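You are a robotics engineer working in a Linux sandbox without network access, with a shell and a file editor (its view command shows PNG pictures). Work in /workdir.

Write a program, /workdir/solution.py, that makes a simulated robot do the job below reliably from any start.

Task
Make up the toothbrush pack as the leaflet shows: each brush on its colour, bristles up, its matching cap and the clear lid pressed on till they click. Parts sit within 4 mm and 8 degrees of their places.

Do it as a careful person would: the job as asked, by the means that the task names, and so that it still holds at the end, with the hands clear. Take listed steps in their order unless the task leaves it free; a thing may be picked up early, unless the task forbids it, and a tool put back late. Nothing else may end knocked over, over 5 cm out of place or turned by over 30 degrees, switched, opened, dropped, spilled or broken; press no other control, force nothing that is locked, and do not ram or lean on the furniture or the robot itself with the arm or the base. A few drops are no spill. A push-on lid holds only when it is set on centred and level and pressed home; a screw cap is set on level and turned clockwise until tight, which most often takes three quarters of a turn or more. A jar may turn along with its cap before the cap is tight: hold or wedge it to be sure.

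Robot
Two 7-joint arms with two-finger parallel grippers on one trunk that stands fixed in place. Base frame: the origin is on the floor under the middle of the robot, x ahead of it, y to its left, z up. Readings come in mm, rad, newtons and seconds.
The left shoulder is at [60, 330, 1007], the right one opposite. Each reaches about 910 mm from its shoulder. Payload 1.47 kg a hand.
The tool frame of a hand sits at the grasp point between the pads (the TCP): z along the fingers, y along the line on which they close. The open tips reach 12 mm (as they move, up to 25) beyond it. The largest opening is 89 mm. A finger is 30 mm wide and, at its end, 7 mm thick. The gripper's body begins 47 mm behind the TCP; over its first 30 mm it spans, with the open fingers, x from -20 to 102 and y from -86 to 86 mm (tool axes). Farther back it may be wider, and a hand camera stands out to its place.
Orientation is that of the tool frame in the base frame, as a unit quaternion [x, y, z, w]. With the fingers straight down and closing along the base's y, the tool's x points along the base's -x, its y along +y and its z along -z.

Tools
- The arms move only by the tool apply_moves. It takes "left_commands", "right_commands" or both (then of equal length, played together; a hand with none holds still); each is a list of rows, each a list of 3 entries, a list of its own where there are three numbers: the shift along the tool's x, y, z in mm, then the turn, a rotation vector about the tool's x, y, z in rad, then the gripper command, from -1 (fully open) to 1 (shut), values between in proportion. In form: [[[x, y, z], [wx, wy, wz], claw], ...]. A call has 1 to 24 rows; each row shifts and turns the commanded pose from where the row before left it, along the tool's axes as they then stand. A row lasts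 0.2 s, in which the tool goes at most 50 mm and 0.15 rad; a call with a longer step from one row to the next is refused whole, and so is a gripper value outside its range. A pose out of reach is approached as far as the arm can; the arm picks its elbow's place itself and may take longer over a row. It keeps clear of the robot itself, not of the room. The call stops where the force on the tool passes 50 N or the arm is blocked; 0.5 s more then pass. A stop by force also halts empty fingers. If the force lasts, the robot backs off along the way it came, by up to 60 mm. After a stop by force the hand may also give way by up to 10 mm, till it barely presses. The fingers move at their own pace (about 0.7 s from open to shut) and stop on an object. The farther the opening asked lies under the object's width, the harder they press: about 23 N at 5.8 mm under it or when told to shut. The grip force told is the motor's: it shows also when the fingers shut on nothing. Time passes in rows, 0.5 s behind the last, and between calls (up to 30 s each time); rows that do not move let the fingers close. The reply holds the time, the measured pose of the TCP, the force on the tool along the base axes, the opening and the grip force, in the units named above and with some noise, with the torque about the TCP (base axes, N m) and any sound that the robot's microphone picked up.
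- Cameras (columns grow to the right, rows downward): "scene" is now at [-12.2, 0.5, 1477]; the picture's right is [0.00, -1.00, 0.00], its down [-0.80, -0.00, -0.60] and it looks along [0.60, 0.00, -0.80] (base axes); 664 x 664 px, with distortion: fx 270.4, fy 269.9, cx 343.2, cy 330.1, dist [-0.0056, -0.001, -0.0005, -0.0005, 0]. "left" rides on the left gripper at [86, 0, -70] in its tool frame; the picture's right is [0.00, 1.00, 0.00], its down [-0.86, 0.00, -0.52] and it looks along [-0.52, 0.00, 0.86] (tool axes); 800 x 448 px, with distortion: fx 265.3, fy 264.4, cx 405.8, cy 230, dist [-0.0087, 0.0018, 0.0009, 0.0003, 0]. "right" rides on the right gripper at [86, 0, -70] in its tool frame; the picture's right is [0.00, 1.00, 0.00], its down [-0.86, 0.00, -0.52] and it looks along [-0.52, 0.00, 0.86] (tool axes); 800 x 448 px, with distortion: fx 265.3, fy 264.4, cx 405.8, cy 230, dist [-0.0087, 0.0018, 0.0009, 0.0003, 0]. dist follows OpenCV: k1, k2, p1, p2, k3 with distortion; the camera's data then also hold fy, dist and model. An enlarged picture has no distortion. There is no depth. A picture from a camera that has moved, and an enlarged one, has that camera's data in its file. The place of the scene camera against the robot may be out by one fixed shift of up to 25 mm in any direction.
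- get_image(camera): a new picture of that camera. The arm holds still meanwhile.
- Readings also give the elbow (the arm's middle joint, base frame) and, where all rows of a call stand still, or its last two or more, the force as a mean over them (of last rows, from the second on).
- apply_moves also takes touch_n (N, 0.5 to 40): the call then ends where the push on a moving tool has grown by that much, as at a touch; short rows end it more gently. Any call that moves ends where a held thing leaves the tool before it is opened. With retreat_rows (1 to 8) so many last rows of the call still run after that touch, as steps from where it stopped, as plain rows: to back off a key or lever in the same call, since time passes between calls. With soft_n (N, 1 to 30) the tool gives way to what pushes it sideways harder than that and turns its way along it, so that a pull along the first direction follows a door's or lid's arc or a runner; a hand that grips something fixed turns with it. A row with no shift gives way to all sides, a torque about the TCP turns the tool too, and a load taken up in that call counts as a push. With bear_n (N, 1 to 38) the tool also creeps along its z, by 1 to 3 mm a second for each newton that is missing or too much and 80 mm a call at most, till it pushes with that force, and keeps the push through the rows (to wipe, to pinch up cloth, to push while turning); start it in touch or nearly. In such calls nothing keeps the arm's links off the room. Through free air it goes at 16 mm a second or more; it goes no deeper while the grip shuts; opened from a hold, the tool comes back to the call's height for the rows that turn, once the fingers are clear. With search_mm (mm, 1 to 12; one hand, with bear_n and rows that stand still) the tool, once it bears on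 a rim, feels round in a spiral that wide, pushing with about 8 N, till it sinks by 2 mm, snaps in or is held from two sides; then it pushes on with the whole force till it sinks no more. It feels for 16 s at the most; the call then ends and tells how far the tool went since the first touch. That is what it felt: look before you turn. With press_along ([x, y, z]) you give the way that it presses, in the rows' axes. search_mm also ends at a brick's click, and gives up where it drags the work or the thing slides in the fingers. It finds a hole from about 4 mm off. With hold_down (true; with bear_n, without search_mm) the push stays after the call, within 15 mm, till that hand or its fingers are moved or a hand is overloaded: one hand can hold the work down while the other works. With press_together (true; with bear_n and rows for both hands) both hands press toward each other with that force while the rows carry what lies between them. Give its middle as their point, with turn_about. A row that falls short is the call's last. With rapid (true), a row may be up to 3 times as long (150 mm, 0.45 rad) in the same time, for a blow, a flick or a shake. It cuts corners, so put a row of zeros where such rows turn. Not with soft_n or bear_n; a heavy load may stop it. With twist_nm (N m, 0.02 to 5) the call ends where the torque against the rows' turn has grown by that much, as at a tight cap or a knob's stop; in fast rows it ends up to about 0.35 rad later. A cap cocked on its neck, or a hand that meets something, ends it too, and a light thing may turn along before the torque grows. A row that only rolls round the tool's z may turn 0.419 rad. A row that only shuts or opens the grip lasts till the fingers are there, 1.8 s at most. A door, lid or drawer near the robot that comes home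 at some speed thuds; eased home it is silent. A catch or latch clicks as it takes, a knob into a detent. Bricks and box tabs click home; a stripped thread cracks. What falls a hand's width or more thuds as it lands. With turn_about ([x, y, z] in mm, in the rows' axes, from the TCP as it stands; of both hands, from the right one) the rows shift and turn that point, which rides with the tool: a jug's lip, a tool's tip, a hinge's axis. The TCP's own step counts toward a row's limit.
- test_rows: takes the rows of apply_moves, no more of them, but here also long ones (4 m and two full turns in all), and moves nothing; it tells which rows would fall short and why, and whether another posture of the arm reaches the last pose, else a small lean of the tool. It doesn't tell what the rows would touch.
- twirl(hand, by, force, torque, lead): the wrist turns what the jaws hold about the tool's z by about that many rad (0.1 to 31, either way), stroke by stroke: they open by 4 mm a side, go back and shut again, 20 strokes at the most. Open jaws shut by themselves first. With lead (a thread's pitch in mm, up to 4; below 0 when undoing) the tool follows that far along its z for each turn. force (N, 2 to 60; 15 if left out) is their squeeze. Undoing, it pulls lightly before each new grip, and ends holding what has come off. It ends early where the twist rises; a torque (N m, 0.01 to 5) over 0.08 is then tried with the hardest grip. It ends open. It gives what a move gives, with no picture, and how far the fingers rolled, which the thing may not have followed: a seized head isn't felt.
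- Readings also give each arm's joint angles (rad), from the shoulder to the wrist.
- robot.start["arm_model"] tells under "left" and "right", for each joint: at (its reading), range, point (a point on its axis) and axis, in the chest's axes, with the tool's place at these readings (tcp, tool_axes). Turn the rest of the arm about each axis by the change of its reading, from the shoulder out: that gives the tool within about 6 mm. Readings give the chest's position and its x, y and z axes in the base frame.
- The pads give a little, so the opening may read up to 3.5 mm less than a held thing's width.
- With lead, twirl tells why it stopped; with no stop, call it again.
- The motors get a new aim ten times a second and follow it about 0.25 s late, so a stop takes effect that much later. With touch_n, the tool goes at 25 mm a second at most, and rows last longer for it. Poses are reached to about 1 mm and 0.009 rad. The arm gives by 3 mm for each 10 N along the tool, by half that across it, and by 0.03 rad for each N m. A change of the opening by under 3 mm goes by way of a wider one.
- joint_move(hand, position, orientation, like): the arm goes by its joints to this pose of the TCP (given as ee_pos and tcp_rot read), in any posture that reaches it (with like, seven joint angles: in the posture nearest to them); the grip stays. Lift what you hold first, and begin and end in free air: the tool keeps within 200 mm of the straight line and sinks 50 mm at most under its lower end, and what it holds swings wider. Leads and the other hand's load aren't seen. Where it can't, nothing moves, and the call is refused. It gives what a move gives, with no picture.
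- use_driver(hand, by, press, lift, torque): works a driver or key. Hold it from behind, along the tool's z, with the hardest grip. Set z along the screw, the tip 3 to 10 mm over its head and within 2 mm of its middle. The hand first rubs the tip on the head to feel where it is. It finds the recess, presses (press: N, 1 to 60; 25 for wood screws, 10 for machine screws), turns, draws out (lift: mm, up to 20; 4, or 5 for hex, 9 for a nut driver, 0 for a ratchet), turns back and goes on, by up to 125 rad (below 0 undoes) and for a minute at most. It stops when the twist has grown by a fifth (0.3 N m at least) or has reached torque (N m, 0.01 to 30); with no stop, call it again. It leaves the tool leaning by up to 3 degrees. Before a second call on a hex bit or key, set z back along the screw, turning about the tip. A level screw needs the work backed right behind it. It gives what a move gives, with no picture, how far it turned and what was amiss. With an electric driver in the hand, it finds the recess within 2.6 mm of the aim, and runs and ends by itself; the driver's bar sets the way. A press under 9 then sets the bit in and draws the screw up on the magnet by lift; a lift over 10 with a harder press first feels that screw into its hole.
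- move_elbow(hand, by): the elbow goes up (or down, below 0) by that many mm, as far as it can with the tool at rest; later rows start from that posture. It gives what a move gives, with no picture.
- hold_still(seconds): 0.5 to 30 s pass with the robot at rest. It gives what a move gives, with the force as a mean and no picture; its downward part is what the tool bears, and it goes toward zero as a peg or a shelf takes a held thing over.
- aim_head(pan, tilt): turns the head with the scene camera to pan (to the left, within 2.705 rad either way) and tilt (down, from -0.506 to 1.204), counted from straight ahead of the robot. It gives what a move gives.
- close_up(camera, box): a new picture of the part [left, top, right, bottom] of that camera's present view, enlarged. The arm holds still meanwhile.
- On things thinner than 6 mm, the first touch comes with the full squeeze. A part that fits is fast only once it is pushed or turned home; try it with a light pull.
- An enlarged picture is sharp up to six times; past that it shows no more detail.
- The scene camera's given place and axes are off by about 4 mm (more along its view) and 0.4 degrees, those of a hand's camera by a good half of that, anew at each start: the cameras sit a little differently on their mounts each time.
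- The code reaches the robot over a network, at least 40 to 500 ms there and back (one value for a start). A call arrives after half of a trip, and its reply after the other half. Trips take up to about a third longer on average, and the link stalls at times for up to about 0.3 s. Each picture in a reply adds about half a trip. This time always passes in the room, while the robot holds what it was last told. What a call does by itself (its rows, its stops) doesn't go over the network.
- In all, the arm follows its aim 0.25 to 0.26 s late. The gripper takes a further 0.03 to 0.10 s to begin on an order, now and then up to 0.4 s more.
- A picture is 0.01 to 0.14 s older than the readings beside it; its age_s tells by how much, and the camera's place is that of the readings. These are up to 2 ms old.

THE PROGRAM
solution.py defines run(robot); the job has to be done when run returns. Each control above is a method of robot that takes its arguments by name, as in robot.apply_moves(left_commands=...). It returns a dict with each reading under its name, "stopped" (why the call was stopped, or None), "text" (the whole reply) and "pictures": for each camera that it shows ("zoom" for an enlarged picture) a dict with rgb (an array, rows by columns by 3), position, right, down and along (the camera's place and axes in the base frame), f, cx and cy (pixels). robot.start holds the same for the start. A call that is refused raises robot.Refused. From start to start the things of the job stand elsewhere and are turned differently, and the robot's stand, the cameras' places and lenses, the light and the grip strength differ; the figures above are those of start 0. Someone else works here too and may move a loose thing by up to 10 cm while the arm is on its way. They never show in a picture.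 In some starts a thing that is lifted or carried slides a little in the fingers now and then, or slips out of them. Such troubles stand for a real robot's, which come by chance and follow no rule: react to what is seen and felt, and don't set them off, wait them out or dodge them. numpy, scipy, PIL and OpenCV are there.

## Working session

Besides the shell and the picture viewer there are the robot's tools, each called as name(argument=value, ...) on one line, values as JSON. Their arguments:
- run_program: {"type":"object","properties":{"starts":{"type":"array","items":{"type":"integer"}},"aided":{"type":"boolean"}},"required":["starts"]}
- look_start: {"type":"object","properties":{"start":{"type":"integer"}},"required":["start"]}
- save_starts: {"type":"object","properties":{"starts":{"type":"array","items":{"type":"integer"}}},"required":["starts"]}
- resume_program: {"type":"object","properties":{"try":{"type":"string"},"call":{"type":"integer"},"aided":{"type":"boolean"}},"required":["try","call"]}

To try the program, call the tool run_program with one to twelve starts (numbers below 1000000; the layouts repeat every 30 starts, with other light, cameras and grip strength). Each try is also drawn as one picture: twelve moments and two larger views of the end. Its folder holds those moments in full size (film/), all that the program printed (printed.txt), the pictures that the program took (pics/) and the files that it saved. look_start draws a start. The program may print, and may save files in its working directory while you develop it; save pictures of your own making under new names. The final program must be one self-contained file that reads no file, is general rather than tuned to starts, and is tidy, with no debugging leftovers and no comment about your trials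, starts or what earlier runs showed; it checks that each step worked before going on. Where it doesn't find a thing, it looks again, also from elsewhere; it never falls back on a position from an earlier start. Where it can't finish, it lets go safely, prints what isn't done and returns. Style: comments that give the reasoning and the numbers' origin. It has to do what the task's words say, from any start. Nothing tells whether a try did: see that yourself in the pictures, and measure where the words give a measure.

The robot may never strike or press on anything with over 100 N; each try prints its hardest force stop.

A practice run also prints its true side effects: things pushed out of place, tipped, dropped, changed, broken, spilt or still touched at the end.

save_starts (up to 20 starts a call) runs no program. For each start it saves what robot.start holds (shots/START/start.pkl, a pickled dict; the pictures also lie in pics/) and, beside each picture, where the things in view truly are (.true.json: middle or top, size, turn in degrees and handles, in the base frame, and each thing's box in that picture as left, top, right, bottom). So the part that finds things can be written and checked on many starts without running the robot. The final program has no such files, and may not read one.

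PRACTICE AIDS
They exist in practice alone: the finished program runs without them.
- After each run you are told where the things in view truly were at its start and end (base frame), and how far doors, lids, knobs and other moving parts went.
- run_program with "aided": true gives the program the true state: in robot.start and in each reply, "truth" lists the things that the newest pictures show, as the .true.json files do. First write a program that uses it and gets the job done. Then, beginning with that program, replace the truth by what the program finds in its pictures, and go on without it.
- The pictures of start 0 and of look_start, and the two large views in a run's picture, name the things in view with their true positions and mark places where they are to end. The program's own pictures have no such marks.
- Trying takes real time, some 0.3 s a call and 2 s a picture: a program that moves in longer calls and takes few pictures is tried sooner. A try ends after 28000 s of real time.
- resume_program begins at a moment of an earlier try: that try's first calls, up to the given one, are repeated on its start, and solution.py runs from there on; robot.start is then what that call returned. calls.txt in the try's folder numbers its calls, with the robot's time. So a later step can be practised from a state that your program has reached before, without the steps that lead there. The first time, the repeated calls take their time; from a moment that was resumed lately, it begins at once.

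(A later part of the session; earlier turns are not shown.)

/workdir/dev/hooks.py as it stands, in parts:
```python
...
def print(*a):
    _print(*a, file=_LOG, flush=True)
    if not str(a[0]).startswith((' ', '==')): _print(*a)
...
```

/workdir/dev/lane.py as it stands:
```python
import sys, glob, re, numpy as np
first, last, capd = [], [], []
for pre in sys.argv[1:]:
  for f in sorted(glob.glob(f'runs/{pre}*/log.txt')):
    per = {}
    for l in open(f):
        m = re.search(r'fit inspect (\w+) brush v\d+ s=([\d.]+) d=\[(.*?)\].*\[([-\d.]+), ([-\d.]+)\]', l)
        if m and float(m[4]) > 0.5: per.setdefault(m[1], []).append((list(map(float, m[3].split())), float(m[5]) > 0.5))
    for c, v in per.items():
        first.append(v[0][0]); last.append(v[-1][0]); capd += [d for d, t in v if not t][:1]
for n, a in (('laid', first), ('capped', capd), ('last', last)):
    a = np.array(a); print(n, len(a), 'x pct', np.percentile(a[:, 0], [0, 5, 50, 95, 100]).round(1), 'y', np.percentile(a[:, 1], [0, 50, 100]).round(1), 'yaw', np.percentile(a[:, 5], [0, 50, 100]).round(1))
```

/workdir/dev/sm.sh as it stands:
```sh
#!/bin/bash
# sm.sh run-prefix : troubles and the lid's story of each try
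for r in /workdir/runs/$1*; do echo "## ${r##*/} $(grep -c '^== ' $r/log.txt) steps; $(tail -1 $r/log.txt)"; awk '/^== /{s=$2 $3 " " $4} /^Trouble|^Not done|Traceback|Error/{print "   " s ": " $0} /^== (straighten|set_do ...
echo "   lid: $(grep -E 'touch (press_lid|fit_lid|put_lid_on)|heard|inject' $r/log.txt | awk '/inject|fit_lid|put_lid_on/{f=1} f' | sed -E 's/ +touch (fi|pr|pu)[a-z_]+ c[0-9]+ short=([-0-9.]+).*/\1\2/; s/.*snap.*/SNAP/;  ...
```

run_program(starts=[104,105,106,107,108,109,110,111,112,113,114,115])

```text
start 104: the program ran to its end; ended at 627 s after 285 calls; force stops 0; side effects: none; picture: runs/051_start104/film.png
truly, at the start (base frame, mm): toothbrush pack base middle [689.0, 49.0, 750.0], turned -178.0 degrees; blue toothbrush middle [753.0, 321.0, 763.0], turned -177.0 degrees; pink toothbrush middle [653.0, 315.0, 763.0], turned -177.0 degrees; green toothbrush middle [803.0, 324.0, 763.0], turned -177.0 degrees; orange toothbrush middle [703.0, 318.0, 763.0], turned -177.0 degrees; blue brush cap middle [708.0, -167.0, 754.0], turned 180.0 degrees; pink brush cap middle [808.0, -167.0, 754.0], turned 180.0 degrees; green brush cap middle [658.0, -167.0, 754.0], turned 180.0 degrees; orange brush cap middle [758.0, -167.0, 754.0], turned 180.0 degrees; pack lid middle [733.0, -284.0, 769.0], turned 0.0 degrees; cap tray middle [733.0, -247.0, 747.0], turned -90.0 degrees
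truly, at the end (base frame, mm): toothbrush pack base middle [647.0, 36.0, 750.0], turned -89.0 degrees; blue toothbrush middle [601.0, 36.0, 762.0], turned -180.0 degrees; pink toothbrush middle [631.0, 37.0, 762.0], turned -179.0 degrees; green toothbrush middle [662.0, 37.0, 762.0], turned -179.0 degrees; orange toothbrush middle [693.0, 37.0, 762.0], turned -179.0 degrees; blue brush cap middle [601.0, -42.0, 756.0], turned -180.0 degrees; pink brush cap middle [632.0, -41.0, 756.0], turned -179.0 degrees; green brush cap middle [663.0, -41.0, 756.0], turned -179.0 degrees; orange brush cap middle [694.0, -40.0, 756.0], turned -179.0 degrees; pack lid middle [647.0, 36.0, 769.0], turned 91.0 degrees; toothbrush tray middle [728.0, 318.0, 747.0], turned -87.0 degrees; cap tray middle [733.0, -247.0, 747.0], turned -90.0 degrees
The pack is made up.
calls 285 pictures 53 clock 627.4 real 564

start 105: the program ran to its end; ended at 651 s after 299 calls; force stops 0; side effects: none; picture: runs/051_start105/film.png
truly, at the start (base frame, mm): toothbrush pack base middle [620.0, 110.0, 750.0], turned 78.0 degrees; blue toothbrush middle [709.0, 402.0, 763.0], turned -177.0 degrees; pink toothbrush middle [609.0, 397.0, 763.0], turned -177.0 degrees; green toothbrush middle [759.0, 405.0, 763.0], turned -177.0 degrees; orange toothbrush middle [659.0, 400.0, 763.0], turned -177.0 degrees; blue brush cap middle [659.0, -114.0, 754.0], turned 172.0 degrees; pink brush cap middle [758.0, -129.0, 754.0], turned 172.0 degrees; green brush cap middle [610.0, -107.0, 754.0], turned 172.0 degrees; orange brush cap middle [709.0, -121.0, 754.0], turned 172.0 degrees; pack lid middle [667.0, -234.0, 769.0], turned -8.0 degrees; toothbrush tray middle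 [684.0, 399.0, 747.0], turned -87.0 degrees
truly, at the end (base frame, mm): toothbrush pack base middle [646.0, 100.0, 750.0], turned -91.0 degrees; blue toothbrush middle [599.0, 101.0, 762.0], turned 179.0 degrees; pink toothbrush middle [631.0, 101.0, 762.0], turned 180.0 degrees; green toothbrush middle [661.0, 101.0, 762.0], turned 179.0 degrees; orange toothbrush middle [692.0, 101.0, 762.0], turned 179.0 degrees; blue brush cap middle [598.0, 24.0, 756.0], turned 179.0 degrees; pink brush cap middle [630.0, 24.0, 756.0], turned 180.0 degrees; green brush cap middle [660.0, 24.0, 756.0], turned 179.0 degrees; orange brush cap middle [691.0, 23.0, 756.0], turned 179.0 degrees; pack lid middle [646.0, 100.0, 769.0], turned 89.0 degrees; toothbrush tray middle [684.0, 399.0, 747.0], turned -87.0 degrees; cap tray middle [672.0, -197.0, 747.0], turned -98.0 degrees
The pack is made up.
calls 299 pictures 53 clock 650.7 real 595

start 106: the program ran to its end; ended at 749 s after 301 calls; force stops 0; side effects: none; picture: runs/051_start106/film.png
truly, at the start (base frame, mm): toothbrush pack base middle [701.0, -20.0, 750.0], turned -85.0 degrees; blue toothbrush middle [710.0, 250.0, 763.0], turned 168.0 degrees; pink toothbrush middle [613.0, 271.0, 763.0], turned 168.0 degrees; green toothbrush middle [759.0, 240.0, 763.0], turned 168.0 degrees; orange toothbrush middle [661.0, 261.0, 763.0], turned 168.0 degrees; blue brush cap middle [658.0, -217.0, 754.0], turned 180.0 degrees; pink brush cap middle [758.0, -217.0, 754.0], turned 180.0 degrees; green brush cap middle [608.0, -217.0, 754.0], turned 180.0 degrees; orange brush cap middle [708.0, -217.0, 754.0], turned 180.0 degrees; pack lid middle [683.0, -334.0, 769.0], turned 0.0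 degrees; toothbrush tray middle [686.0, 254.0, 747.0], turned -102.0 degrees
truly, at the end (base frame, mm): toothbrush pack base middle [642.0, -19.0, 750.0], turned -90.0 degrees; blue toothbrush middle [596.0, -20.0, 762.0], turned 180.0 degrees; pink toothbrush middle [627.0, -18.0, 762.0], turned 180.0 degrees; green toothbrush middle [658.0, -18.0, 762.0], turned 180.0 degrees; orange toothbrush middle [689.0, -18.0, 762.0], turned 180.0 degrees; blue brush cap middle [596.0, -97.0, 756.0], turned 180.0 degrees; pink brush cap middle [626.0, -96.0, 756.0], turned 180.0 degrees; green brush cap middle [657.0, -96.0, 756.0], turned 180.0 degrees; orange brush cap middle [688.0, -96.0, 756.0], turned 180.0 degrees; pack lid middle [642.0, -19.0, 769.0], turned 90.0 degrees; cap tray middle [683.0, -297.0, 747.0], turned -90.0 degrees; toothbrush tray middle [686.0, 254.0, 747.0], turned -102.0 degrees
The pack is made up.
calls 301 pictures 54 clock 748.4 real 622

start 107: the program ran to its end; ended at 767 s after 311 calls; force stops 0; side effects: none; picture: runs/051_start107/film.png
truly, at the start (base frame, mm): toothbrush pack base middle [694.0, -50.0, 750.0], turned 114.0 degrees; blue toothbrush middle [728.0, 230.0, 763.0], turned -179.0 degrees; pink toothbrush middle [628.0, 228.0, 763.0], turned -179.0 degrees; green toothbrush middle [778.0, 231.0, 763.0], turned -179.0 degrees; orange toothbrush middle [678.0, 229.0, 763.0], turned -179.0 degrees; blue brush cap middle [708.0, -267.0, 754.0], turned -180.0 degrees; pink brush cap middle [808.0, -267.0, 754.0], turned 180.0 degrees; green brush cap middle [658.0, -267.0, 754.0], turned 180.0 degrees; orange brush cap middle [758.0, -267.0, 754.0], turned 180.0 degrees; pack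 lid middle [733.0, -384.0, 769.0], turned 0.0 degrees; cap tray middle [733.0, -347.0, 747.0], turned -90.0 degrees; toothbrush tray middle [703.0, 228.0, 747.0], turned -89.0 degrees
truly, at the end (base frame, mm): toothbrush pack base middle [620.0, -60.0, 750.0], turned -90.0 degrees; blue toothbrush middle [574.0, -59.0, 762.0], turned 180.0 degrees; pink toothbrush middle [605.0, -59.0, 762.0], turned 179.0 degrees; green toothbrush middle [636.0, -59.0, 762.0], turned 180.0 degrees; orange toothbrush middle [667.0, -59.0, 762.0], turned 180.0 degrees; blue brush cap middle [573.0, -137.0, 756.0], turned 180.0 degrees; pink brush cap middle [603.0, -137.0, 756.0], turned 179.0 degrees; green brush cap middle [635.0, -136.0, 756.0], turned 180.0 degrees; orange brush cap middle [667.0, -136.0, 756.0], turned 180.0 degrees; pack lid middle [621.0, -60.0, 771.0], turned 90.0 degrees; cap tray middle [733.0, -347.0, 747.0], turned -90.0 degrees; toothbrush tray middle [703.0, 228.0, 747.0], turned -89.0 degrees
The pack is made up.
calls 311 pictures 55 clock 766.8 real 642

start 108: the program ran to its end; ended at 701 s after 293 calls; force stops 0; side effects: none; picture: runs/051_start108/film.png
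truly, at the start (base frame, mm): toothbrush pack base middle [694.0, -30.0, 750.0], turned 71.0 degrees; blue toothbrush middle [719.0, 286.0, 763.0], turned 169.0 degrees; pink toothbrush middle [620.0, 305.0, 763.0], turned 169.0 degrees; green toothbrush middle [768.0, 277.0, 763.0], turned 169.0 degrees; orange toothbrush middle [669.0, 296.0, 763.0], turned 169.0 degrees; blue brush cap middle [658.0, -217.0, 754.0], turned 180.0 degrees; pink brush cap middle [758.0, -217.0, 754.0], turned 180.0 degrees; green brush cap middle [608.0, -217.0, 754.0], turned 180.0 degrees; orange brush cap middle [708.0, -217.0, 754.0], turned 180.0 degrees; pack lid middle [683.0, -334.0, 769.0], turned 0.0 degrees; toothbrush tray middle [694.0, 290.0, 747.0], turned -101.0 degrees
truly, at the end (base frame, mm): toothbrush pack base middle [642.0, -3.0, 750.0], turned -90.0 degrees; blue toothbrush middle [596.0, -3.0, 762.0], turned -180.0 degrees; pink toothbrush middle [627.0, -3.0, 762.0], turned -180.0 degrees; green toothbrush middle [658.0, -2.0, 762.0], turned -180.0 degrees; orange toothbrush middle [689.0, -3.0, 762.0], turned -180.0 degrees; blue brush cap middle [597.0, -81.0, 756.0], turned -180.0 degrees; pink brush cap middle [627.0, -80.0, 756.0], turned -180.0 degrees; green brush cap middle [658.0, -80.0, 756.0], turned -180.0 degrees; orange brush cap middle [689.0, -81.0, 756.0], turned -180.0 degrees; pack lid middle [642.0, -3.0, 771.0], turned 90.0 degrees; cap tray middle [683.0, -297.0, 747.0], turned -90.0 degrees; toothbrush tray middle [694.0, 290.0, 747.0], turned -101.0 degrees
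The pack is made up.
calls 293 pictures 54 clock 700.6 real 627

start 109: the program ran to its end; ended at 644 s after 301 calls; force stops 0; side effects: none; picture: runs/051_start109/film.png
truly, at the start (base frame, mm): toothbrush pack base middle [637.0, -19.0, 750.0], turned -180.0 degrees; blue toothbrush middle [706.0, 295.0, 763.0], turned 166.0 degrees; pink toothbrush middle [609.0, 319.0, 763.0], turned 166.0 degrees; green toothbrush middle [754.0, 282.0, 763.0], turned 166.0 degrees; orange toothbrush middle [657.0, 307.0, 763.0], turned 166.0 degrees; blue brush cap middle [658.0, -217.0, 754.0], turned 180.0 degrees; pink brush cap middle [758.0, -217.0, 754.0], turned 180.0 degrees; green brush cap middle [608.0, -217.0, 754.0], turned 180.0 degrees; orange brush cap middle [708.0, -217.0, 754.0], turned 180.0 degrees; pack lid middle [683.0, -334.0, 769.0], turned 0.0 degrees; toothbrush tray middle [681.0, 299.0, 747.0], turned -104.0 degrees
truly, at the end (base frame, mm): toothbrush pack base middle [647.0, 5.0, 750.0], turned -89.0 degrees; blue toothbrush middle [600.0, 5.0, 762.0], turned -179.0 degrees; pink toothbrush middle [631.0, 5.0, 762.0], turned -179.0 degrees; green toothbrush middle [662.0, 5.0, 762.0], turned -179.0 degrees; orange toothbrush middle [693.0, 7.0, 762.0], turned -179.0 degrees; blue brush cap middle [601.0, -72.0, 756.0], turned -179.0 degrees; pink brush cap middle [632.0, -72.0, 756.0], turned -179.0 degrees; green brush cap middle [663.0, -72.0, 756.0], turned -179.0 degrees; orange brush cap middle [694.0, -71.0, 756.0], turned -179.0 degrees; pack lid middle [647.0, 5.0, 769.0], turned 91.0 degrees; toothbrush tray middle [681.0, 299.0, 747.0], turned -104.0 degrees; cap tray middle [683.0,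 -297.0, 747.0], turned -90.0 degrees
The pack is made up.
calls 301 pictures 53 clock 643.9 real 577

start 110: the program ran to its end; ended at 945 s after 366 calls; force stops 0; side effects: none; picture: runs/051_start110/film.png
truly, at the start (base frame, mm): toothbrush pack base middle [657.0, 31.0, 750.0], turned 30.0 degrees; blue toothbrush middle [684.0, 321.0, 763.0], turned -167.0 degrees; pink toothbrush middle [586.0, 299.0, 763.0], turned -167.0 degrees; green toothbrush middle [732.0, 333.0, 763.0], turned -167.0 degrees; orange toothbrush middle [635.0, 310.0, 763.0], turned -167.0 degrees; blue brush cap middle [658.0, -167.0, 754.0], turned 180.0 degrees; pink brush cap middle [758.0, -167.0, 754.0], turned 180.0 degrees; green brush cap middle [608.0, -167.0, 754.0], turned 180.0 degrees; orange brush cap middle [708.0, -167.0, 754.0], turned 180.0 degrees; pack lid middle [683.0, -284.0, 769.0], turned 0.0 degrees; toothbrush tray middle [660.0, 314.0, 747.0], turned -77.0 degrees
truly, at the end (base frame, mm): toothbrush pack base middle [643.0, 33.0, 750.0], turned -89.0 degrees; blue toothbrush middle [596.0, 32.0, 762.0], turned -179.0 degrees; pink toothbrush middle [627.0, 33.0, 762.0], turned -179.0 degrees; green toothbrush middle [658.0, 34.0, 762.0], turned -179.0 degrees; orange toothbrush middle [689.0, 34.0, 762.0], turned -179.0 degrees; blue brush cap middle [597.0, -46.0, 756.0], turned -179.0 degrees; pink brush cap middle [628.0, -45.0, 756.0], turned -179.0 degrees; green brush cap middle [659.0, -44.0, 756.0], turned -179.0 degrees; orange brush cap middle [690.0, -44.0, 756.0], turned -179.0 degrees; pack lid middle [643.0, 33.0, 769.0], turned 91.0 degrees; toothbrush tray middle [660.0, 314.0, 747.0], turned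 -77.0 degrees; cap tray middle [683.0, -247.0, 747.0], turned -90.0 degrees
Trouble: the lid did not click
The pack is made up.
calls 366 pictures 55 clock 944.6 real 776

start 111: the program ran to its end; ended at 712 s after 317 calls; force stops 0; side effects: none; picture: runs/051_start111/film.png
truly, at the start (base frame, mm): toothbrush pack base middle [601.0, -40.0, 750.0], turned 78.0 degrees; blue toothbrush middle [683.0, 250.0, 763.0], turned -174.0 degrees; pink toothbrush middle [583.0, 240.0, 763.0], turned -174.0 degrees; green toothbrush middle [733.0, 255.0, 763.0], turned -174.0 degrees; orange toothbrush middle [633.0, 245.0, 763.0], turned -174.0 degrees; blue brush cap middle [658.0, -217.0, 754.0], turned 180.0 degrees; pink brush cap middle [758.0, -217.0, 754.0], turned 180.0 degrees; green brush cap middle [608.0, -217.0, 754.0], turned 180.0 degrees; orange brush cap middle [708.0, -217.0, 754.0], turned 180.0 degrees; pack lid middle [683.0, -334.0, 769.0], turned 0.0 degrees; toothbrush tray middle [658.0, 246.0, 747.0], turned -84.0 degrees; cap tray middle [683.0, -297.0, 747.0], turned -90.0 degrees
truly, at the end (base frame, mm): toothbrush pack base middle [637.0, -22.0, 750.0], turned -90.0 degrees; blue toothbrush middle [591.0, -21.0, 762.0], turned 180.0 degrees; pink toothbrush middle [621.0, -21.0, 762.0], turned 180.0 degrees; green toothbrush middle [652.0, -20.0, 762.0], turned 180.0 degrees; orange toothbrush middle [683.0, -20.0, 762.0], turned 180.0 degrees; blue brush cap middle [590.0, -98.0, 756.0], turned 180.0 degrees; pink brush cap middle [621.0, -99.0, 756.0], turned 180.0 degrees; green brush cap middle [652.0, -98.0, 756.0], turned 180.0 degrees; orange brush cap middle [683.0, -98.0, 756.0],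 turned 180.0 degrees; pack lid middle [636.0, -22.0, 771.0], turned 90.0 degrees; toothbrush tray middle [658.0, 246.0, 747.0], turned -84.0 degrees; cap tray middle [683.0, -297.0, 747.0], turned -90.0 degrees
Trouble: the base's floor was not felt where it was seen
The pack is made up.
calls 317 pictures 62 clock 711.7 real 613

start 112: the program ran to its end; ended at 670 s after 306 calls; force stops 0; side effects: none; picture: runs/051_start112/film.png
truly, at the start (base frame, mm): toothbrush pack base middle [691.0, -15.0, 750.0], turned -18.0 degrees; blue toothbrush middle [689.0, 297.0, 763.0], turned -170.0 degrees; pink toothbrush middle [590.0, 281.0, 763.0], turned -170.0 degrees; green toothbrush middle [738.0, 305.0, 763.0], turned -170.0 degrees; orange toothbrush middle [640.0, 289.0, 763.0], turned -170.0 degrees; blue brush cap middle [658.0, -217.0, 754.0], turned 180.0 degrees; pink brush cap middle [758.0, -217.0, 754.0], turned 180.0 degrees; green brush cap middle [608.0, -217.0, 754.0], turned 180.0 degrees; orange brush cap middle [708.0, -217.0, 754.0], turned 180.0 degrees; pack lid middle [683.0, -334.0, 769.0], turned 0.0 degrees; toothbrush tray middle [665.0, 291.0, 747.0], turned -80.0 degrees
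truly, at the end (base frame, mm): toothbrush pack base middle [646.0, -2.0, 750.0], turned -90.0 degrees; blue toothbrush middle [599.0, -3.0, 762.0], turned 180.0 degrees; pink toothbrush middle [630.0, -2.0, 762.0], turned -180.0 degrees; green toothbrush middle [661.0, -2.0, 762.0], turned 180.0 degrees; orange toothbrush middle [692.0, -1.0, 762.0], turned -180.0 degrees; blue brush cap middle [599.0, -81.0, 756.0], turned 180.0 degrees; pink brush cap middle [630.0, -79.0, 756.0], turned -180.0 degrees; green brush cap middle [661.0, -80.0, 756.0], turned 180.0 degrees; orange brush cap middle [692.0, -79.0, 756.0], turned 180.0 degrees; pack lid middle [646.0, -2.0, 769.0], turned 90.0 degrees; toothbrush tray middle [665.0, 291.0, 747.0], turned -80.0 degrees; cap tray middle [683.0, -297.0, 747.0], turned -90.0 degrees
The pack is made up.
calls 306 pictures 53 clock 669.9 real 592

start 113: the program ran to its end; ended at 753 s after 310 calls; force stops 0; side effects: none; picture: runs/051_start113/film.png
truly, at the start (base frame, mm): toothbrush pack base middle [687.0, 28.0, 750.0], turned -175.0 degrees; blue toothbrush middle [753.0, 347.0, 763.0], turned -178.0 degrees; pink toothbrush middle [653.0, 344.0, 763.0], turned -178.0 degrees; green toothbrush middle [803.0, 349.0, 763.0], turned -178.0 degrees; orange toothbrush middle [703.0, 346.0, 763.0], turned -178.0 degrees; blue brush cap middle [708.0, -167.0, 754.0], turned 180.0 degrees; pink brush cap middle [808.0, -167.0, 754.0], turned 180.0 degrees; green brush cap middle [658.0, -167.0, 754.0], turned 180.0 degrees; orange brush cap middle [758.0, -167.0, 754.0], turned 180.0 degrees; pack lid middle [733.0, -284.0, 769.0], turned 0.0 degrees
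truly, at the end (base frame, mm): toothbrush pack base middle [648.0, 53.0, 750.0], turned -90.0 degrees; blue toothbrush middle [601.0, 52.0, 762.0], turned 180.0 degrees; pink toothbrush middle [632.0, 53.0, 762.0], turned 180.0 degrees; green toothbrush middle [663.0, 53.0, 762.0], turned -180.0 degrees; orange toothbrush middle [694.0, 54.0, 762.0], turned 180.0 degrees; blue brush cap middle [601.0, -25.0, 756.0], turned 180.0 degrees; pink brush cap middle [632.0, -24.0, 756.0], turned 180.0 degrees; green brush cap middle [663.0, -25.0, 756.0], turned 180.0 degrees; orange brush cap middle [694.0, -24.0, 756.0], turned 180.0 degrees; pack lid middle [648.0, 53.0, 769.0], turned 90.0 degrees; toothbrush tray middle [728.0, 345.0, 747.0], turned -88.0 degrees; cap tray middle [733.0, -247.0, 747.0], turned -90.0 degrees
The pack is made up.
calls 310 pictures 53 clock 752.4 real 649

start 114: the program ran to its end; ended at 722 s after 326 calls; force stops 0; side effects: none; picture: runs/051_start114/film.png
truly, at the start (base frame, mm): toothbrush pack base middle [665.0, -45.0, 750.0], turned -15.0 degrees; blue toothbrush middle [724.0, 258.0, 763.0], turned 179.0 degrees; pink toothbrush middle [625.0, 260.0, 763.0], turned 179.0 degrees; green toothbrush middle [774.0, 257.0, 763.0], turned 179.0 degrees; orange toothbrush middle [675.0, 259.0, 763.0], turned 179.0 degrees; blue brush cap middle [658.0, -217.0, 754.0], turned 180.0 degrees; pink brush cap middle [758.0, -217.0, 754.0], turned 180.0 degrees; green brush cap middle [608.0, -217.0, 754.0], turned 180.0 degrees; orange brush cap middle [708.0, -217.0, 754.0], turned 180.0 degrees; pack lid middle [683.0, -334.0, 769.0], turned 0.0 degrees; cap tray middle [683.0, -297.0, 747.0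], turned -90.0 degrees
truly, at the end (base frame, mm): toothbrush pack base middle [645.0, -17.0, 750.0], turned -91.0 degrees; blue toothbrush middle [599.0, -16.0, 762.0], turned 179.0 degrees; pink toothbrush middle [630.0, -17.0, 762.0], turned 179.0 degrees; green toothbrush middle [661.0, -17.0, 762.0], turned 179.0 degrees; orange toothbrush middle [692.0, -17.0, 762.0], turned 179.0 degrees; blue brush cap middle [598.0, -94.0, 756.0], turned 179.0 degrees; pink brush cap middle [629.0, -95.0, 756.0], turned 179.0 degrees; green brush cap middle [660.0, -95.0, 756.0], turned 179.0 degrees; orange brush cap middle [691.0, -94.0, 756.0], turned 179.0 degrees; pack lid middle [645.0, -17.0, 769.0], turned 89.0 degrees; cap tray middle [683.0, -297.0, 747.0], turned -90.0 degrees; toothbrush tray middle [699.0, 257.0, 747.0], turned -91.0 degrees
Trouble: the pictures of the base don't agree with each other
The pack is made up.
calls 326 pictures 65 clock 722.4 real 632

start 115: the program ran to its end; ended at 709 s after 303 calls; force stops 0; side effects: none; picture: runs/051_start115/film.png
truly, at the start (base frame, mm): toothbrush pack base middle [653.0, -68.0, 750.0], turned 7.0 degrees; blue toothbrush middle [715.0, 196.0, 763.0], turned 179.0 degrees; pink toothbrush middle [615.0, 199.0, 763.0], turned 179.0 degrees; green toothbrush middle [765.0, 195.0, 763.0], turned 179.0 degrees; orange toothbrush middle [665.0, 198.0, 763.0], turned 179.0 degrees; blue brush cap middle [658.0, -317.0, 754.0], turned 180.0 degrees; pink brush cap middle [758.0, -317.0, 754.0], turned 180.0 degrees; green brush cap middle [608.0, -317.0, 754.0], turned 180.0 degrees; orange brush cap middle [708.0, -317.0, 754.0], turned 180.0 degrees; pack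 lid middle [683.0, -434.0, 769.0], turned 0.0 degrees; blue tray middle [763.0, 683.0, 755.0], turned -90.0 degrees
truly, at the end (base frame, mm): toothbrush pack base middle [599.0, -106.0, 750.0], turned -90.0 degrees; blue toothbrush middle [553.0, -105.0, 762.0], turned 180.0 degrees; pink toothbrush middle [584.0, -105.0, 762.0], turned 180.0 degrees; green toothbrush middle [615.0, -105.0, 762.0], turned 180.0 degrees; orange toothbrush middle [645.0, -104.0, 762.0], turned 180.0 degrees; blue brush cap middle [553.0, -183.0, 756.0], turned 180.0 degrees; pink brush cap middle [584.0, -183.0, 756.0], turned 180.0 degrees; green brush cap middle [614.0, -182.0, 756.0], turned 180.0 degrees; orange brush cap middle [645.0, -182.0, 756.0], turned 180.0 degrees; pack lid middle [599.0, -106.0, 769.0], turned 90.0 degrees; cap tray middle [683.0, -397.0, 747.0], turned -90.0 degrees; toothbrush tray middle [690.0, 195.0, 747.0], turned -91.0 degrees
The pack is made up.
calls 303 pictures 53 clock 709.2 real 624
```

```bash
cd /workdir && dev/sm.sh 051 && python3 dev/lane.py 051
```

```text
## 051_start104 15 steps; calls 285 pictures 53 clock 627.4 real 564
   lid: pu-0.0 pu2.3 pr-1.1 pr0.5 SNAP pr14.2 
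## 051_start105 15 steps; calls 299 pictures 53 clock 650.7 real 595
   lid: pu-0.1 pu6.4 pr0.5 pr2.3 pr0.0 pr0.3 pr1.4 pr0.4 pr0.2 pr0.2 SNAP pr14.7 
## 051_start106 16 steps; calls 301 pictures 54 clock 748.4 real 622
   == straighten ['pink'] c90 t=228.9
   lid: pu-0.1 pu7.7 pr-0.3 pr2.2 pr0.8 pr-0.0 pr-0.0 SNAP pr14.7 
## 051_start107 15 steps; calls 311 pictures 55 clock 766.8 real 642
   lid: pu0.3 pu7.6 pr1.4 pr2.1 pr-0.5 pr-1.4 pr2.4 pr0.4 pr-0.5 pr2.4 pr1.0 pr0.9 SNAP pr-0.4 pr15.9 
## 051_start108 16 steps; calls 293 pictures 54 clock 700.6 real 627
   == straighten ['blue'] c70 t=177.9
   lid: pu-0.8 pu2.6 pr0.5 SNAP pr-0.2 pr16.0 
## 051_start109 15 steps; calls 301 pictures 53 clock 643.9 real 577
   lid: pu-0.7 pu7.3 pr-1.2 pr2.3 pr2.0 pr0.2 pr2.2 pr0.1 pr0.7 pr-0.3 SNAP pr14.7 
## 051_start110 17 steps; calls 366 pictures 55 clock 944.6 real 776
   press_lid[] c272: Trouble: the lid did not click
   lid: pu-0.3 pu7.4 pr-0.8 pr2.6 pr0.2 pr0.3 pr1.4 pr-0.4 pr-0.2 pr1.3 pr0.6 pr0.4 pr0.8 pr0.2 pr-0.2 pr1.4 pu-0.1 pu7.9 pr-0.5 pr2.3 pr-0.5 pr-0.3 pr2.2 pr-0.3 pr-0.6 pr2.3 pr-0.7 pr-0.4 pr0.1 SNAP pr14.8 
## 051_start111 17 steps; calls 317 pictures 62 clock 711.7 real 613
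   feel_floor[] c25: Trouble: the base's floor was not felt where it was seen
   lid: pu-0.5 pu3.3 pr0.1 SNAP pr-0.6 pr15.7 
## 051_start112 15 steps; calls 306 pictures 53 clock 669.9 real 592
   lid: pu-0.1 pu8.5 pr-0.4 pr2.0 pr0.0 pr-0.6 pr2.2 pr0.6 pr-0.1 pr2.4 pr0.0 pr0.4 pr0.2 SNAP pr14.6 
## 051_start113 15 steps; calls 310 pictures 53 clock 752.4 real 649
   lid: pu0.3 pu7.1 pr-0.3 pr1.9 pr0.3 pr0.2 pr1.9 pr-0.4 pr0.3 pr2.0 pr0.2 pr0.4 pr1.7 pr-0.2 pr-0.2 pr0.7 SNAP pr14.5 
## 051_start114 18 steps; calls 326 pictures 65 clock 722.4 real 632
   calibrate_camera[] c42: Trouble: the pictures of the base don't agree with each other
   lid: pu0.0 pu12.3 pr0.3 pr2.5 pr0.5 pr-0.1 pr0.4 SNAP pr14.9 
## 051_start115 15 steps; calls 303 pictures 53 clock 709.2 real 624
   lid: pu-0.8 pu6.9 pr-0.5 pr2.3 pr0.1 pr-0.8 pr2.3 pr0.8 pr1.5 pr2.4 pr-0.1 pr0.3 pr0.2 SNAP pr15.1 
laid 48 x pct [-0.7 -0.6  0.2  1.9  2.4] y [-0.4  0.   0.4] yaw [-0.3  0.   0.4]
capped 48 x pct [-0.2 -0.2  0.2  1.6  2. ] y [-0.7 -0.3  0.1] yaw [-0.4  0.   0.5]
last 48 x pct [-0.3 -0.1  0.5  1.9  2.6] y [-0.7 -0.3  0.2] yaw [-1.   0.   0.4]
```

View /workdir/runs/051_start110/film.png

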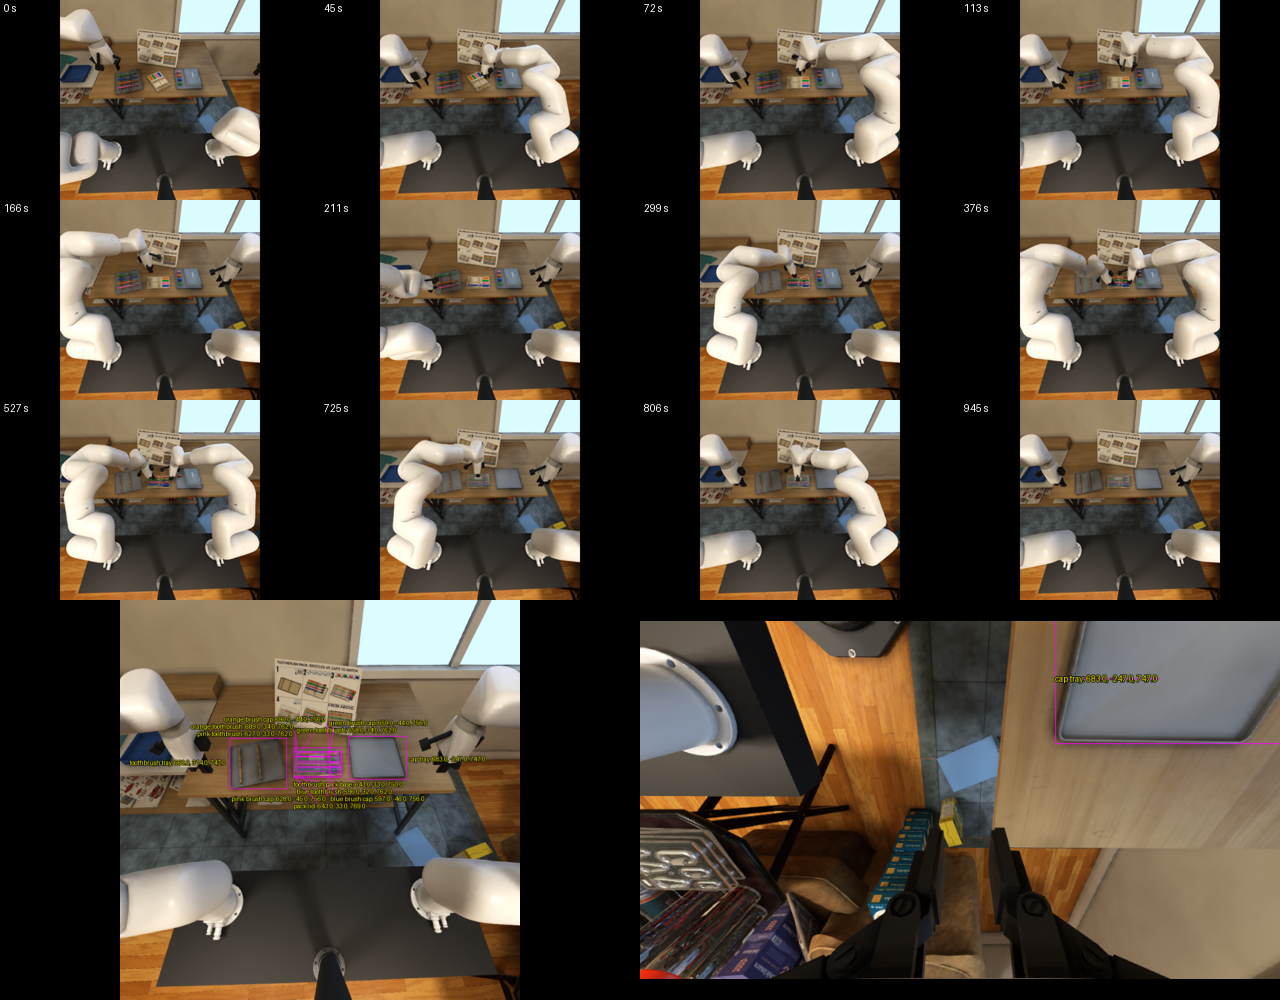

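```bash
cd /workdir && awk '/== fit_lid/{f=1} f' runs/051_start110/log.txt | cut -c1-170 | head -90
```

```text
== fit_lid [] c253 t=637.4
  spot lid ['v2'] [([684.0, -282.0], 0, 0.99), ([673.0, -186.0], -2, 0.64)]
  spot lid ['v52'] [([683.0, -283.0], 1, 0.85)]
  fit measure_lid lid v52 s=1.00 d=[-0.4 -0.6 -1.8  0.   0.  -0.7] at [ 682.6 -283.9  792. ] 0.3  
  touch pick c259 short=0.8 err=[ 0.8 -0.1 -0.8 -0.3 -0.3  0.2] gap=40.5 F=[0.2, 0.3, -0.4]
  shut pick gap=21.9
  fit measure_base base v53 s=0.64 d=[ 0.1 -0.  -0.3  0.   0.  -0. ] at [644.8  34.5 743.5] -89.5  
  fit inspect blue brush v53 s=0.64 d=[ 1.4 -0.7  0.2  0.   0.  -0.1] at [597.7  34.6 757.5] -89.6 [0.89, -0.07] 
  fit inspect pink brush v53 s=0.53 d=[ 0.9 -0.5  0.1 -0.   1.3  0. ] at [628.8  35.4 757.4] -89.5 [0.92, 0.25] 
  fit inspect green brush v53 s=0.56 d=[ 0.1 -0.2 -0.   0.  -0.1 -0.1] at [660.1  36.5 757.5] -89.5 [0.92, 0.03] 
  fit inspect orange brush v53 s=0.58 d=[ 0.4 -0.3  0.  -0.   0.8  0.2] at [691.   36.5 757.4] -89.3 [0.91, 0.09] 
  move put_lid_on c267 err=[ 0.2  1.  -0.2  0.1 -0.1 -0.5] 
  touch put_lid_on c268 short=-0.3 err=[-0.   0.7  0.3  0.2 -0.1  0.1] gap=21.9 F=[0.0, 0.5, -0.3]
  touch put_lid_on c269 short=7.4 err=[-0.6  1.5 -7.4 -0.5  0.   0.2] gap=21.9 F=[-1.1, -0.9, 0.8]
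== press_lid [] c272 t=692.9
  touch press_lid c277 short=-0.8 err=[ 0.4 -0.5  0.8  0.  -0.2  0. ] gap=0.0 F=[-0.7, 0.1, -0.4]
  touch press_lid c278 short=2.6 err=[ 0.9 -0.8 -2.5 -0.   0.5  0. ] gap=0.0 F=[0.2, -0.6, 0.2]
  touch press_lid c281 short=0.2 err=[-0.9 -0.1  0.8  0.1 -0.1  0. ] gap=0.0 F=[0.2, 0.9, -0.4]
  move press_lid c282 err=[ 0.2 -0.   0.2  0.1 -0.1  0. ] 
  touch press_lid c284 short=0.3 err=[-0.1  0.5 -0.3 -0.4 -0.1  0. ] gap=0.0 F=[0.0, 0.1, -0.9]
  touch press_lid c285 short=1.4 err=[ 0.2  0.2 -1.4  0.2  0.   0. ] gap=0.0 F=[0.0, 0.7, 0.2]
  touch press_lid c288 short=-0.4 err=[ 0.  -0.4  0.5 -0.3 -0.   0. ] gap=0.0 F=[1.6, 0.0, 0.5]
  move press_lid c289 err=[-0.4 -0.4  0.9  0.1  0.4  0. ] 
  touch press_lid c291 short=-0.2 err=[ 0.7 -0.4  0.2  0.  -0.2  0. ] gap=0.0 F=[0.2, -0.2, -0.3]
  touch press_lid c292 short=1.3 err=[ 0.5  0.4 -1.3  0.  -0.2  0. ] gap=0.0 F=[-0.4, -0.4, 0.0]
  touch press_lid c295 short=0.6 err=[ 0.6  0.1  0.4  0.1 -0.1  0. ] gap=0.0 F=[0.7, 0.1, 0.2]
  move press_lid c296 err=[ 0.6 -0.  -0.1  0.  -0.2  0. ] 
  touch press_lid c298 short=0.4 err=[ 0.2  0.6 -0.4  0.  -0.2 -0.1] gap=0.0 F=[-0.3, -0.1, -0.4]
  touch press_lid c299 short=0.8 err=[-0.8  0.2 -0.8  0.  -0.2 -0.1] gap=0.0 F=[0.0, -0.6, 0.9]
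  touch press_lid c302 short=0.2 err=[-0.2  0.1  0.2  0.1 -0.1  0.3] gap=0.0 F=[0.1, -0.6, -0.6]
  move press_lid c303 err=[ 0.5 -0.4  0.1  0.1 -0.1 -0.1] 
  touch press_lid c305 short=-0.2 err=[ 0.2  1.   0.2 -0.1 -0.1  0.2] gap=0.0 F=[-0.3, -0.4, 0.6]
  touch press_lid c306 short=1.4 err=[ 0.3  0.1 -1.4 -0.2 -0.1  0.1] gap=0.0 F=[-0.7, 1.0, -0.4]
Trouble: the lid did not click
== fit_lid [] c309 t=793.9
  spot lid ['v54'] [([642.0, 38.0], 91, 0.68), ([637.0, 11.0], 81, 0.37)]
  fit measure_lid lid v54 s=0.94 d=[-0.5  0.3  0.9 -0.  -0.   0.1] at [642.1  37.1 794.7] 90.7  
  fit measure_lid lid v54 s=0.15 d=[ 2.3 -1.4  1.8 -0.   0.  -0.4] at [638.4  13.4 795.6] 80.6  
  touch pick c313 short=-0.7 err=[-0.5  0.4  0.7 -0.2 -0.  -0.1] gap=39.7 F=[-0.3, 0.1, 0.2]
  shut pick gap=22.2
  move fit_lid c315 err=[-0.3  0.2  1.7  0.   0.   0. ] 
  fit measure_base base v55 s=0.64 d=[-2.9 -2.2 -0.3 -0.   0.   0.1] at [642.6  37.3 743.5] -89.4  
  fit inspect blue brush v55 s=0.63 d=[ 1.9 -0.4  0.2  0.   0.4 -0.2] at [595.6  36.9 757.6] -89.6 [0.89, -0.04] 
  fit inspect pink brush v55 s=0.54 d=[ 1.3 -0.3  0.1  0.   1.3 -0.1] at [626.7  37.9 757.5] -89.5 [0.91, 0.25] 
  fit inspect green brush v55 s=0.57 d=[ 0.6 -0.   0.1  0.   0.4 -0.1] at [658.   38.9 757.5] -89.5 [0.91, 0.05] 
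  fit inspect orange brush v55 s=0.61 d=[ 1.  -0.2  0.1 -0.   0.7  0.2] at [688.8  38.8 757.5] -89.3 [0.92, 0.09] 
  move put_lid_on c329 err=[-0.6 -0.5  0.5  0.2 -0.1 -0.1] 
  touch put_lid_on c330 short=-0.1 err=[ 0.2 -0.2  0.1 -0.3 -0.2 -0.1] gap=22.2 F=[-0.3, 0.3, 0.6]
  touch put_lid_on c331 short=7.9 err=[ 0.5 -0.2 -7.9 -0.2  0.7 -0.1] gap=22.2 F=[-0.2, -0.1, -0.1]
== press_lid [] c334 t=858.6
  touch press_lid c340 short=-0.5 err=[ 0.5  0.7  0.5  0.1  0.1 -0.1] gap=0.0 F=[-0.3, 0.0, 0.0]
  touch press_lid c341 short=2.3 err=[ 0.5  0.4 -2.3  0.1  0.1 -0.1] gap=0.0 F=[-0.5, 0.0, -0.1]
  touch press_lid c344 short=-0.5 err=[ 0.2  0.5 -0.4  0.1  0.1 -0.1] gap=0.0 F=[-0.8, -0.1, 1.4]
  move press_lid c345 err=[ 1.   0.9  0.2  0.1 -0.2  0.2] 
  touch press_lid c347 short=-0.3 err=[-0.3  1.   0.2 -0.4  0.1 -0.2] gap=0.0 F=[0.7, -0.3, 0.3]
  touch press_lid c348 short=2.2 err=[-0.2  0.7 -2.2  0.2  0.2 -0.2] gap=0.0 F=[-0.2, 0.3, -0.3]
  touch press_lid c351 short=-0.3 err=[ 0.  -0.3  0.   0.1  0.1 -0.1] gap=0.0 F=[1.4, 0.1, 0.2]
  move press_lid c352 err=[-0.5 -1.  -0.6  0.1  0.1 -0.1] 
  touch press_lid c354 short=-0.6 err=[ 0.5  0.   0.6 -0.2 -0.   0.2] gap=0.0 F=[0.7, 0.6, 0.5]
  touch press_lid c355 short=2.3 err=[ 1.3  1.1 -2.3 -0.2 -0.   0.2] gap=0.0 F=[0.2, 0.4, 0.6]
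  touch press_lid c358 short=-0.7 err=[-0.7 -0.3  0.6  0.2  0.1 -0.2] gap=0.0 F=[0.4, 1.2, 1.0]
  move press_lid c359 err=[-0.4 -0.2 -0.3 -0.2 -0.   0.2] 
  touch press_lid c361 short=-0.4 err=[ 1.2  0.5  0.3  0.2  0.2 -0.1] gap=0.0 F=[0.3, 0.0, -0.3]
  touch press_lid c362 short=0.1 err=[ 0.7 -0.2 -0.1  0.2  0.2 -0.1] gap=0.0 F=[0.3, -0.2, 0.4]
  ! c363 apply_moves  ['heard: snap']
  touch press_lid c363 short=14.8 err=[  0.2   1.5 -14.8  -0.4  -0.1  -0.1] gap=0.0 F=[-0.4, 0.7, 1.8]
The pack is made up.
calls 366 pictures 55 clock 944.6 real 776
```

```bash
cd /workdir && python3 - <<'EOF'
import glob,re
for f in sorted(glob.glob('runs/051*/log.txt')):
    per={}
    for l in open(f):
        m = re.search(r'fit inspect (\w+) brush v\d+ s=([\d.]+) d=\[(.*?)\].*\[([-\d.]+), ([-\d.]+)\]', l)
        if m and float(m[4]) > 0.5: per.setdefault(m[1], []).append(float(m[3].split()[0]))
    print(f[5:17], {c[0]:(v[0],v[1],v[-1]) for c,v in per.items()})
EOF
grep -n -B1 -A14 '== lay_brush .*blue' runs/051_start108/log.txt | cut -c1-190 | head -40
```

```text
051_start104 {'b': (-0.6, -0.6, 0.5), 'p': (-0.5, -0.4, 0.3), 'g': (-0.2, -0.2, 0.3), 'o': (0.3, 0.2, 0.3)}
051_start105 {'b': (-0.2, -0.2, 0.8), 'p': (0.9, 0.9, 0.4), 'g': (-0.5, -0.5, 0.3), 'o': (0.4, 0.5, 0.1)}
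051_start106 {'b': (1.8, 1.8, 2.2), 'p': (2.4, -0.0, 0.5), 'g': (-0.4, -0.5, 0.2), 'o': (-0.4, -0.5, -0.0)}
051_start107 {'b': (-0.6, -0.5, 0.7), 'p': (-0.3, -0.3, 0.3), 'g': (0.3, 0.4, 0.2), 'o': (-0.6, -0.6, -0.3)}
051_start108 {'b': (2.3, -0.1, 0.5), 'p': (0.3, 0.2, 0.4), 'g': (-0.7, -0.6, 0.3), 'o': (1.9, 1.8, 1.5)}
051_start109 {'b': (0.3, 0.6, 0.9), 'p': (0.4, 0.4, 0.9), 'g': (0.8, 0.9, 1.5), 'o': (-0.4, -0.4, 0.4)}
051_start110 {'b': (1.6, 1.6, 1.9), 'p': (0.5, 0.6, 1.3), 'g': (-0.3, -0.4, 0.6), 'o': (0.5, 0.7, 1.0)}
051_start111 {'b': (-0.3, -0.2, 0.6), 'p': (0.3, 0.4, 0.8), 'g': (-0.1, -0.1, 0.2), 'o': (-0.1, -0.2, -0.1)}
051_start112 {'b': (1.1, 1.0, 2.6), 'p': (-0.0, 0.0, 1.0), 'g': (1.3, 1.4, 1.8), 'o': (0.3, 0.3, 0.2)}
051_start113 {'b': (-0.1, -0.2, 1.4), 'p': (-0.5, -0.5, 0.2), 'g': (0.1, 0.3, 0.5), 'o': (-0.3, -0.3, -0.1)}
051_start114 {'b': (-0.4, -0.4, 0.4), 'p': (0.7, 0.7, 1.0), 'g': (0.5, 0.5, 0.5), 'o': (0.2, 0.2, -0.0)}
051_start115 {'b': (0.6, 0.5, 0.5), 'p': (0.6, 0.6, 0.9), 'g': (-0.1, -0.1, -0.0), 'o': (-0.4, -0.4, -0.2)}
16-  fit measure_base base v15 s=0.93 d=[ 0.2  0.  -0.4 -0.  -0.   0. ] at [635.9  -3.2 743.4] -89.8  
17:== lay_brush ['blue'] c53 t=143.8
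18-  spot blue brush ['v1'] [([720.0, 288.0], -101, 0.95)]
19-  fit measure_brush blue brush v16 s=0.84 d=[ 0.8 -0.7 -0.1  0.   0.1 -0.1] at [718.8 286.8 758.7] -100.8 [0.95, 0.9] 
20-  fit measure_brush blue brush v17 s=0.69 d=[-0.1 -0.   1.2  0.   0.4  0. ] at [718.8 287.  759.9] -100.8 [0.95, 0.87] 
21-  touch pick c59 short=0.9 err=[ 0.6 -0.2 -0.8 -0.2 -0.  -0.1] gap=17.7 F=[-0.3, -0.1, 0.7]
22-  shut pick gap=12.0
23-  fit check_grip blue brush v18 s=0.68 d=[ 0.7 -0.   1.3  0.   3.7 -0.1] at [591.3  -2.8 773.1] -89.9 [0.81, 0.73] 
24-  fit lay_brush base v18 s=0.98 d=[-0.3  0.2  0.   0.   0.  -0.1] at [636.   -2.9 743.4] -89.9  
25-  move lay_brush c64 err=[-0.4  0.2  0.6 -0.3  0.2 -0.2] 
26-  touch lay_brush c65 short=12.4 err=[  6.2   0.1 -10.7  -0.3   0.2  -0.2] gap=12.0 F=[0.4, 0.3, 0.2]
27-  fit measure_base base v19 s=0.96 d=[ 0.3 -0.1 -0.5 -0.  -0.   0. ] at [636.   -3.2 743.3] -89.8  
28-  fit inspect blue brush v19 s=0.72 d=[ 2.3 -0.2 -0.1 -0.  -0.4  0.1] at [589.2  -3.7 756.5] -89.7 [0.94, 0.87] 
29-== straighten ['blue'] c70 t=177.9
30-  touch pick c72 short=-0.7 err=[-0.5 -0.8  0.7  0.2  0.   0.2] gap=17.9 F=[0.2, 0.2, 0.7]
31-  shut pick gap=12.0
```

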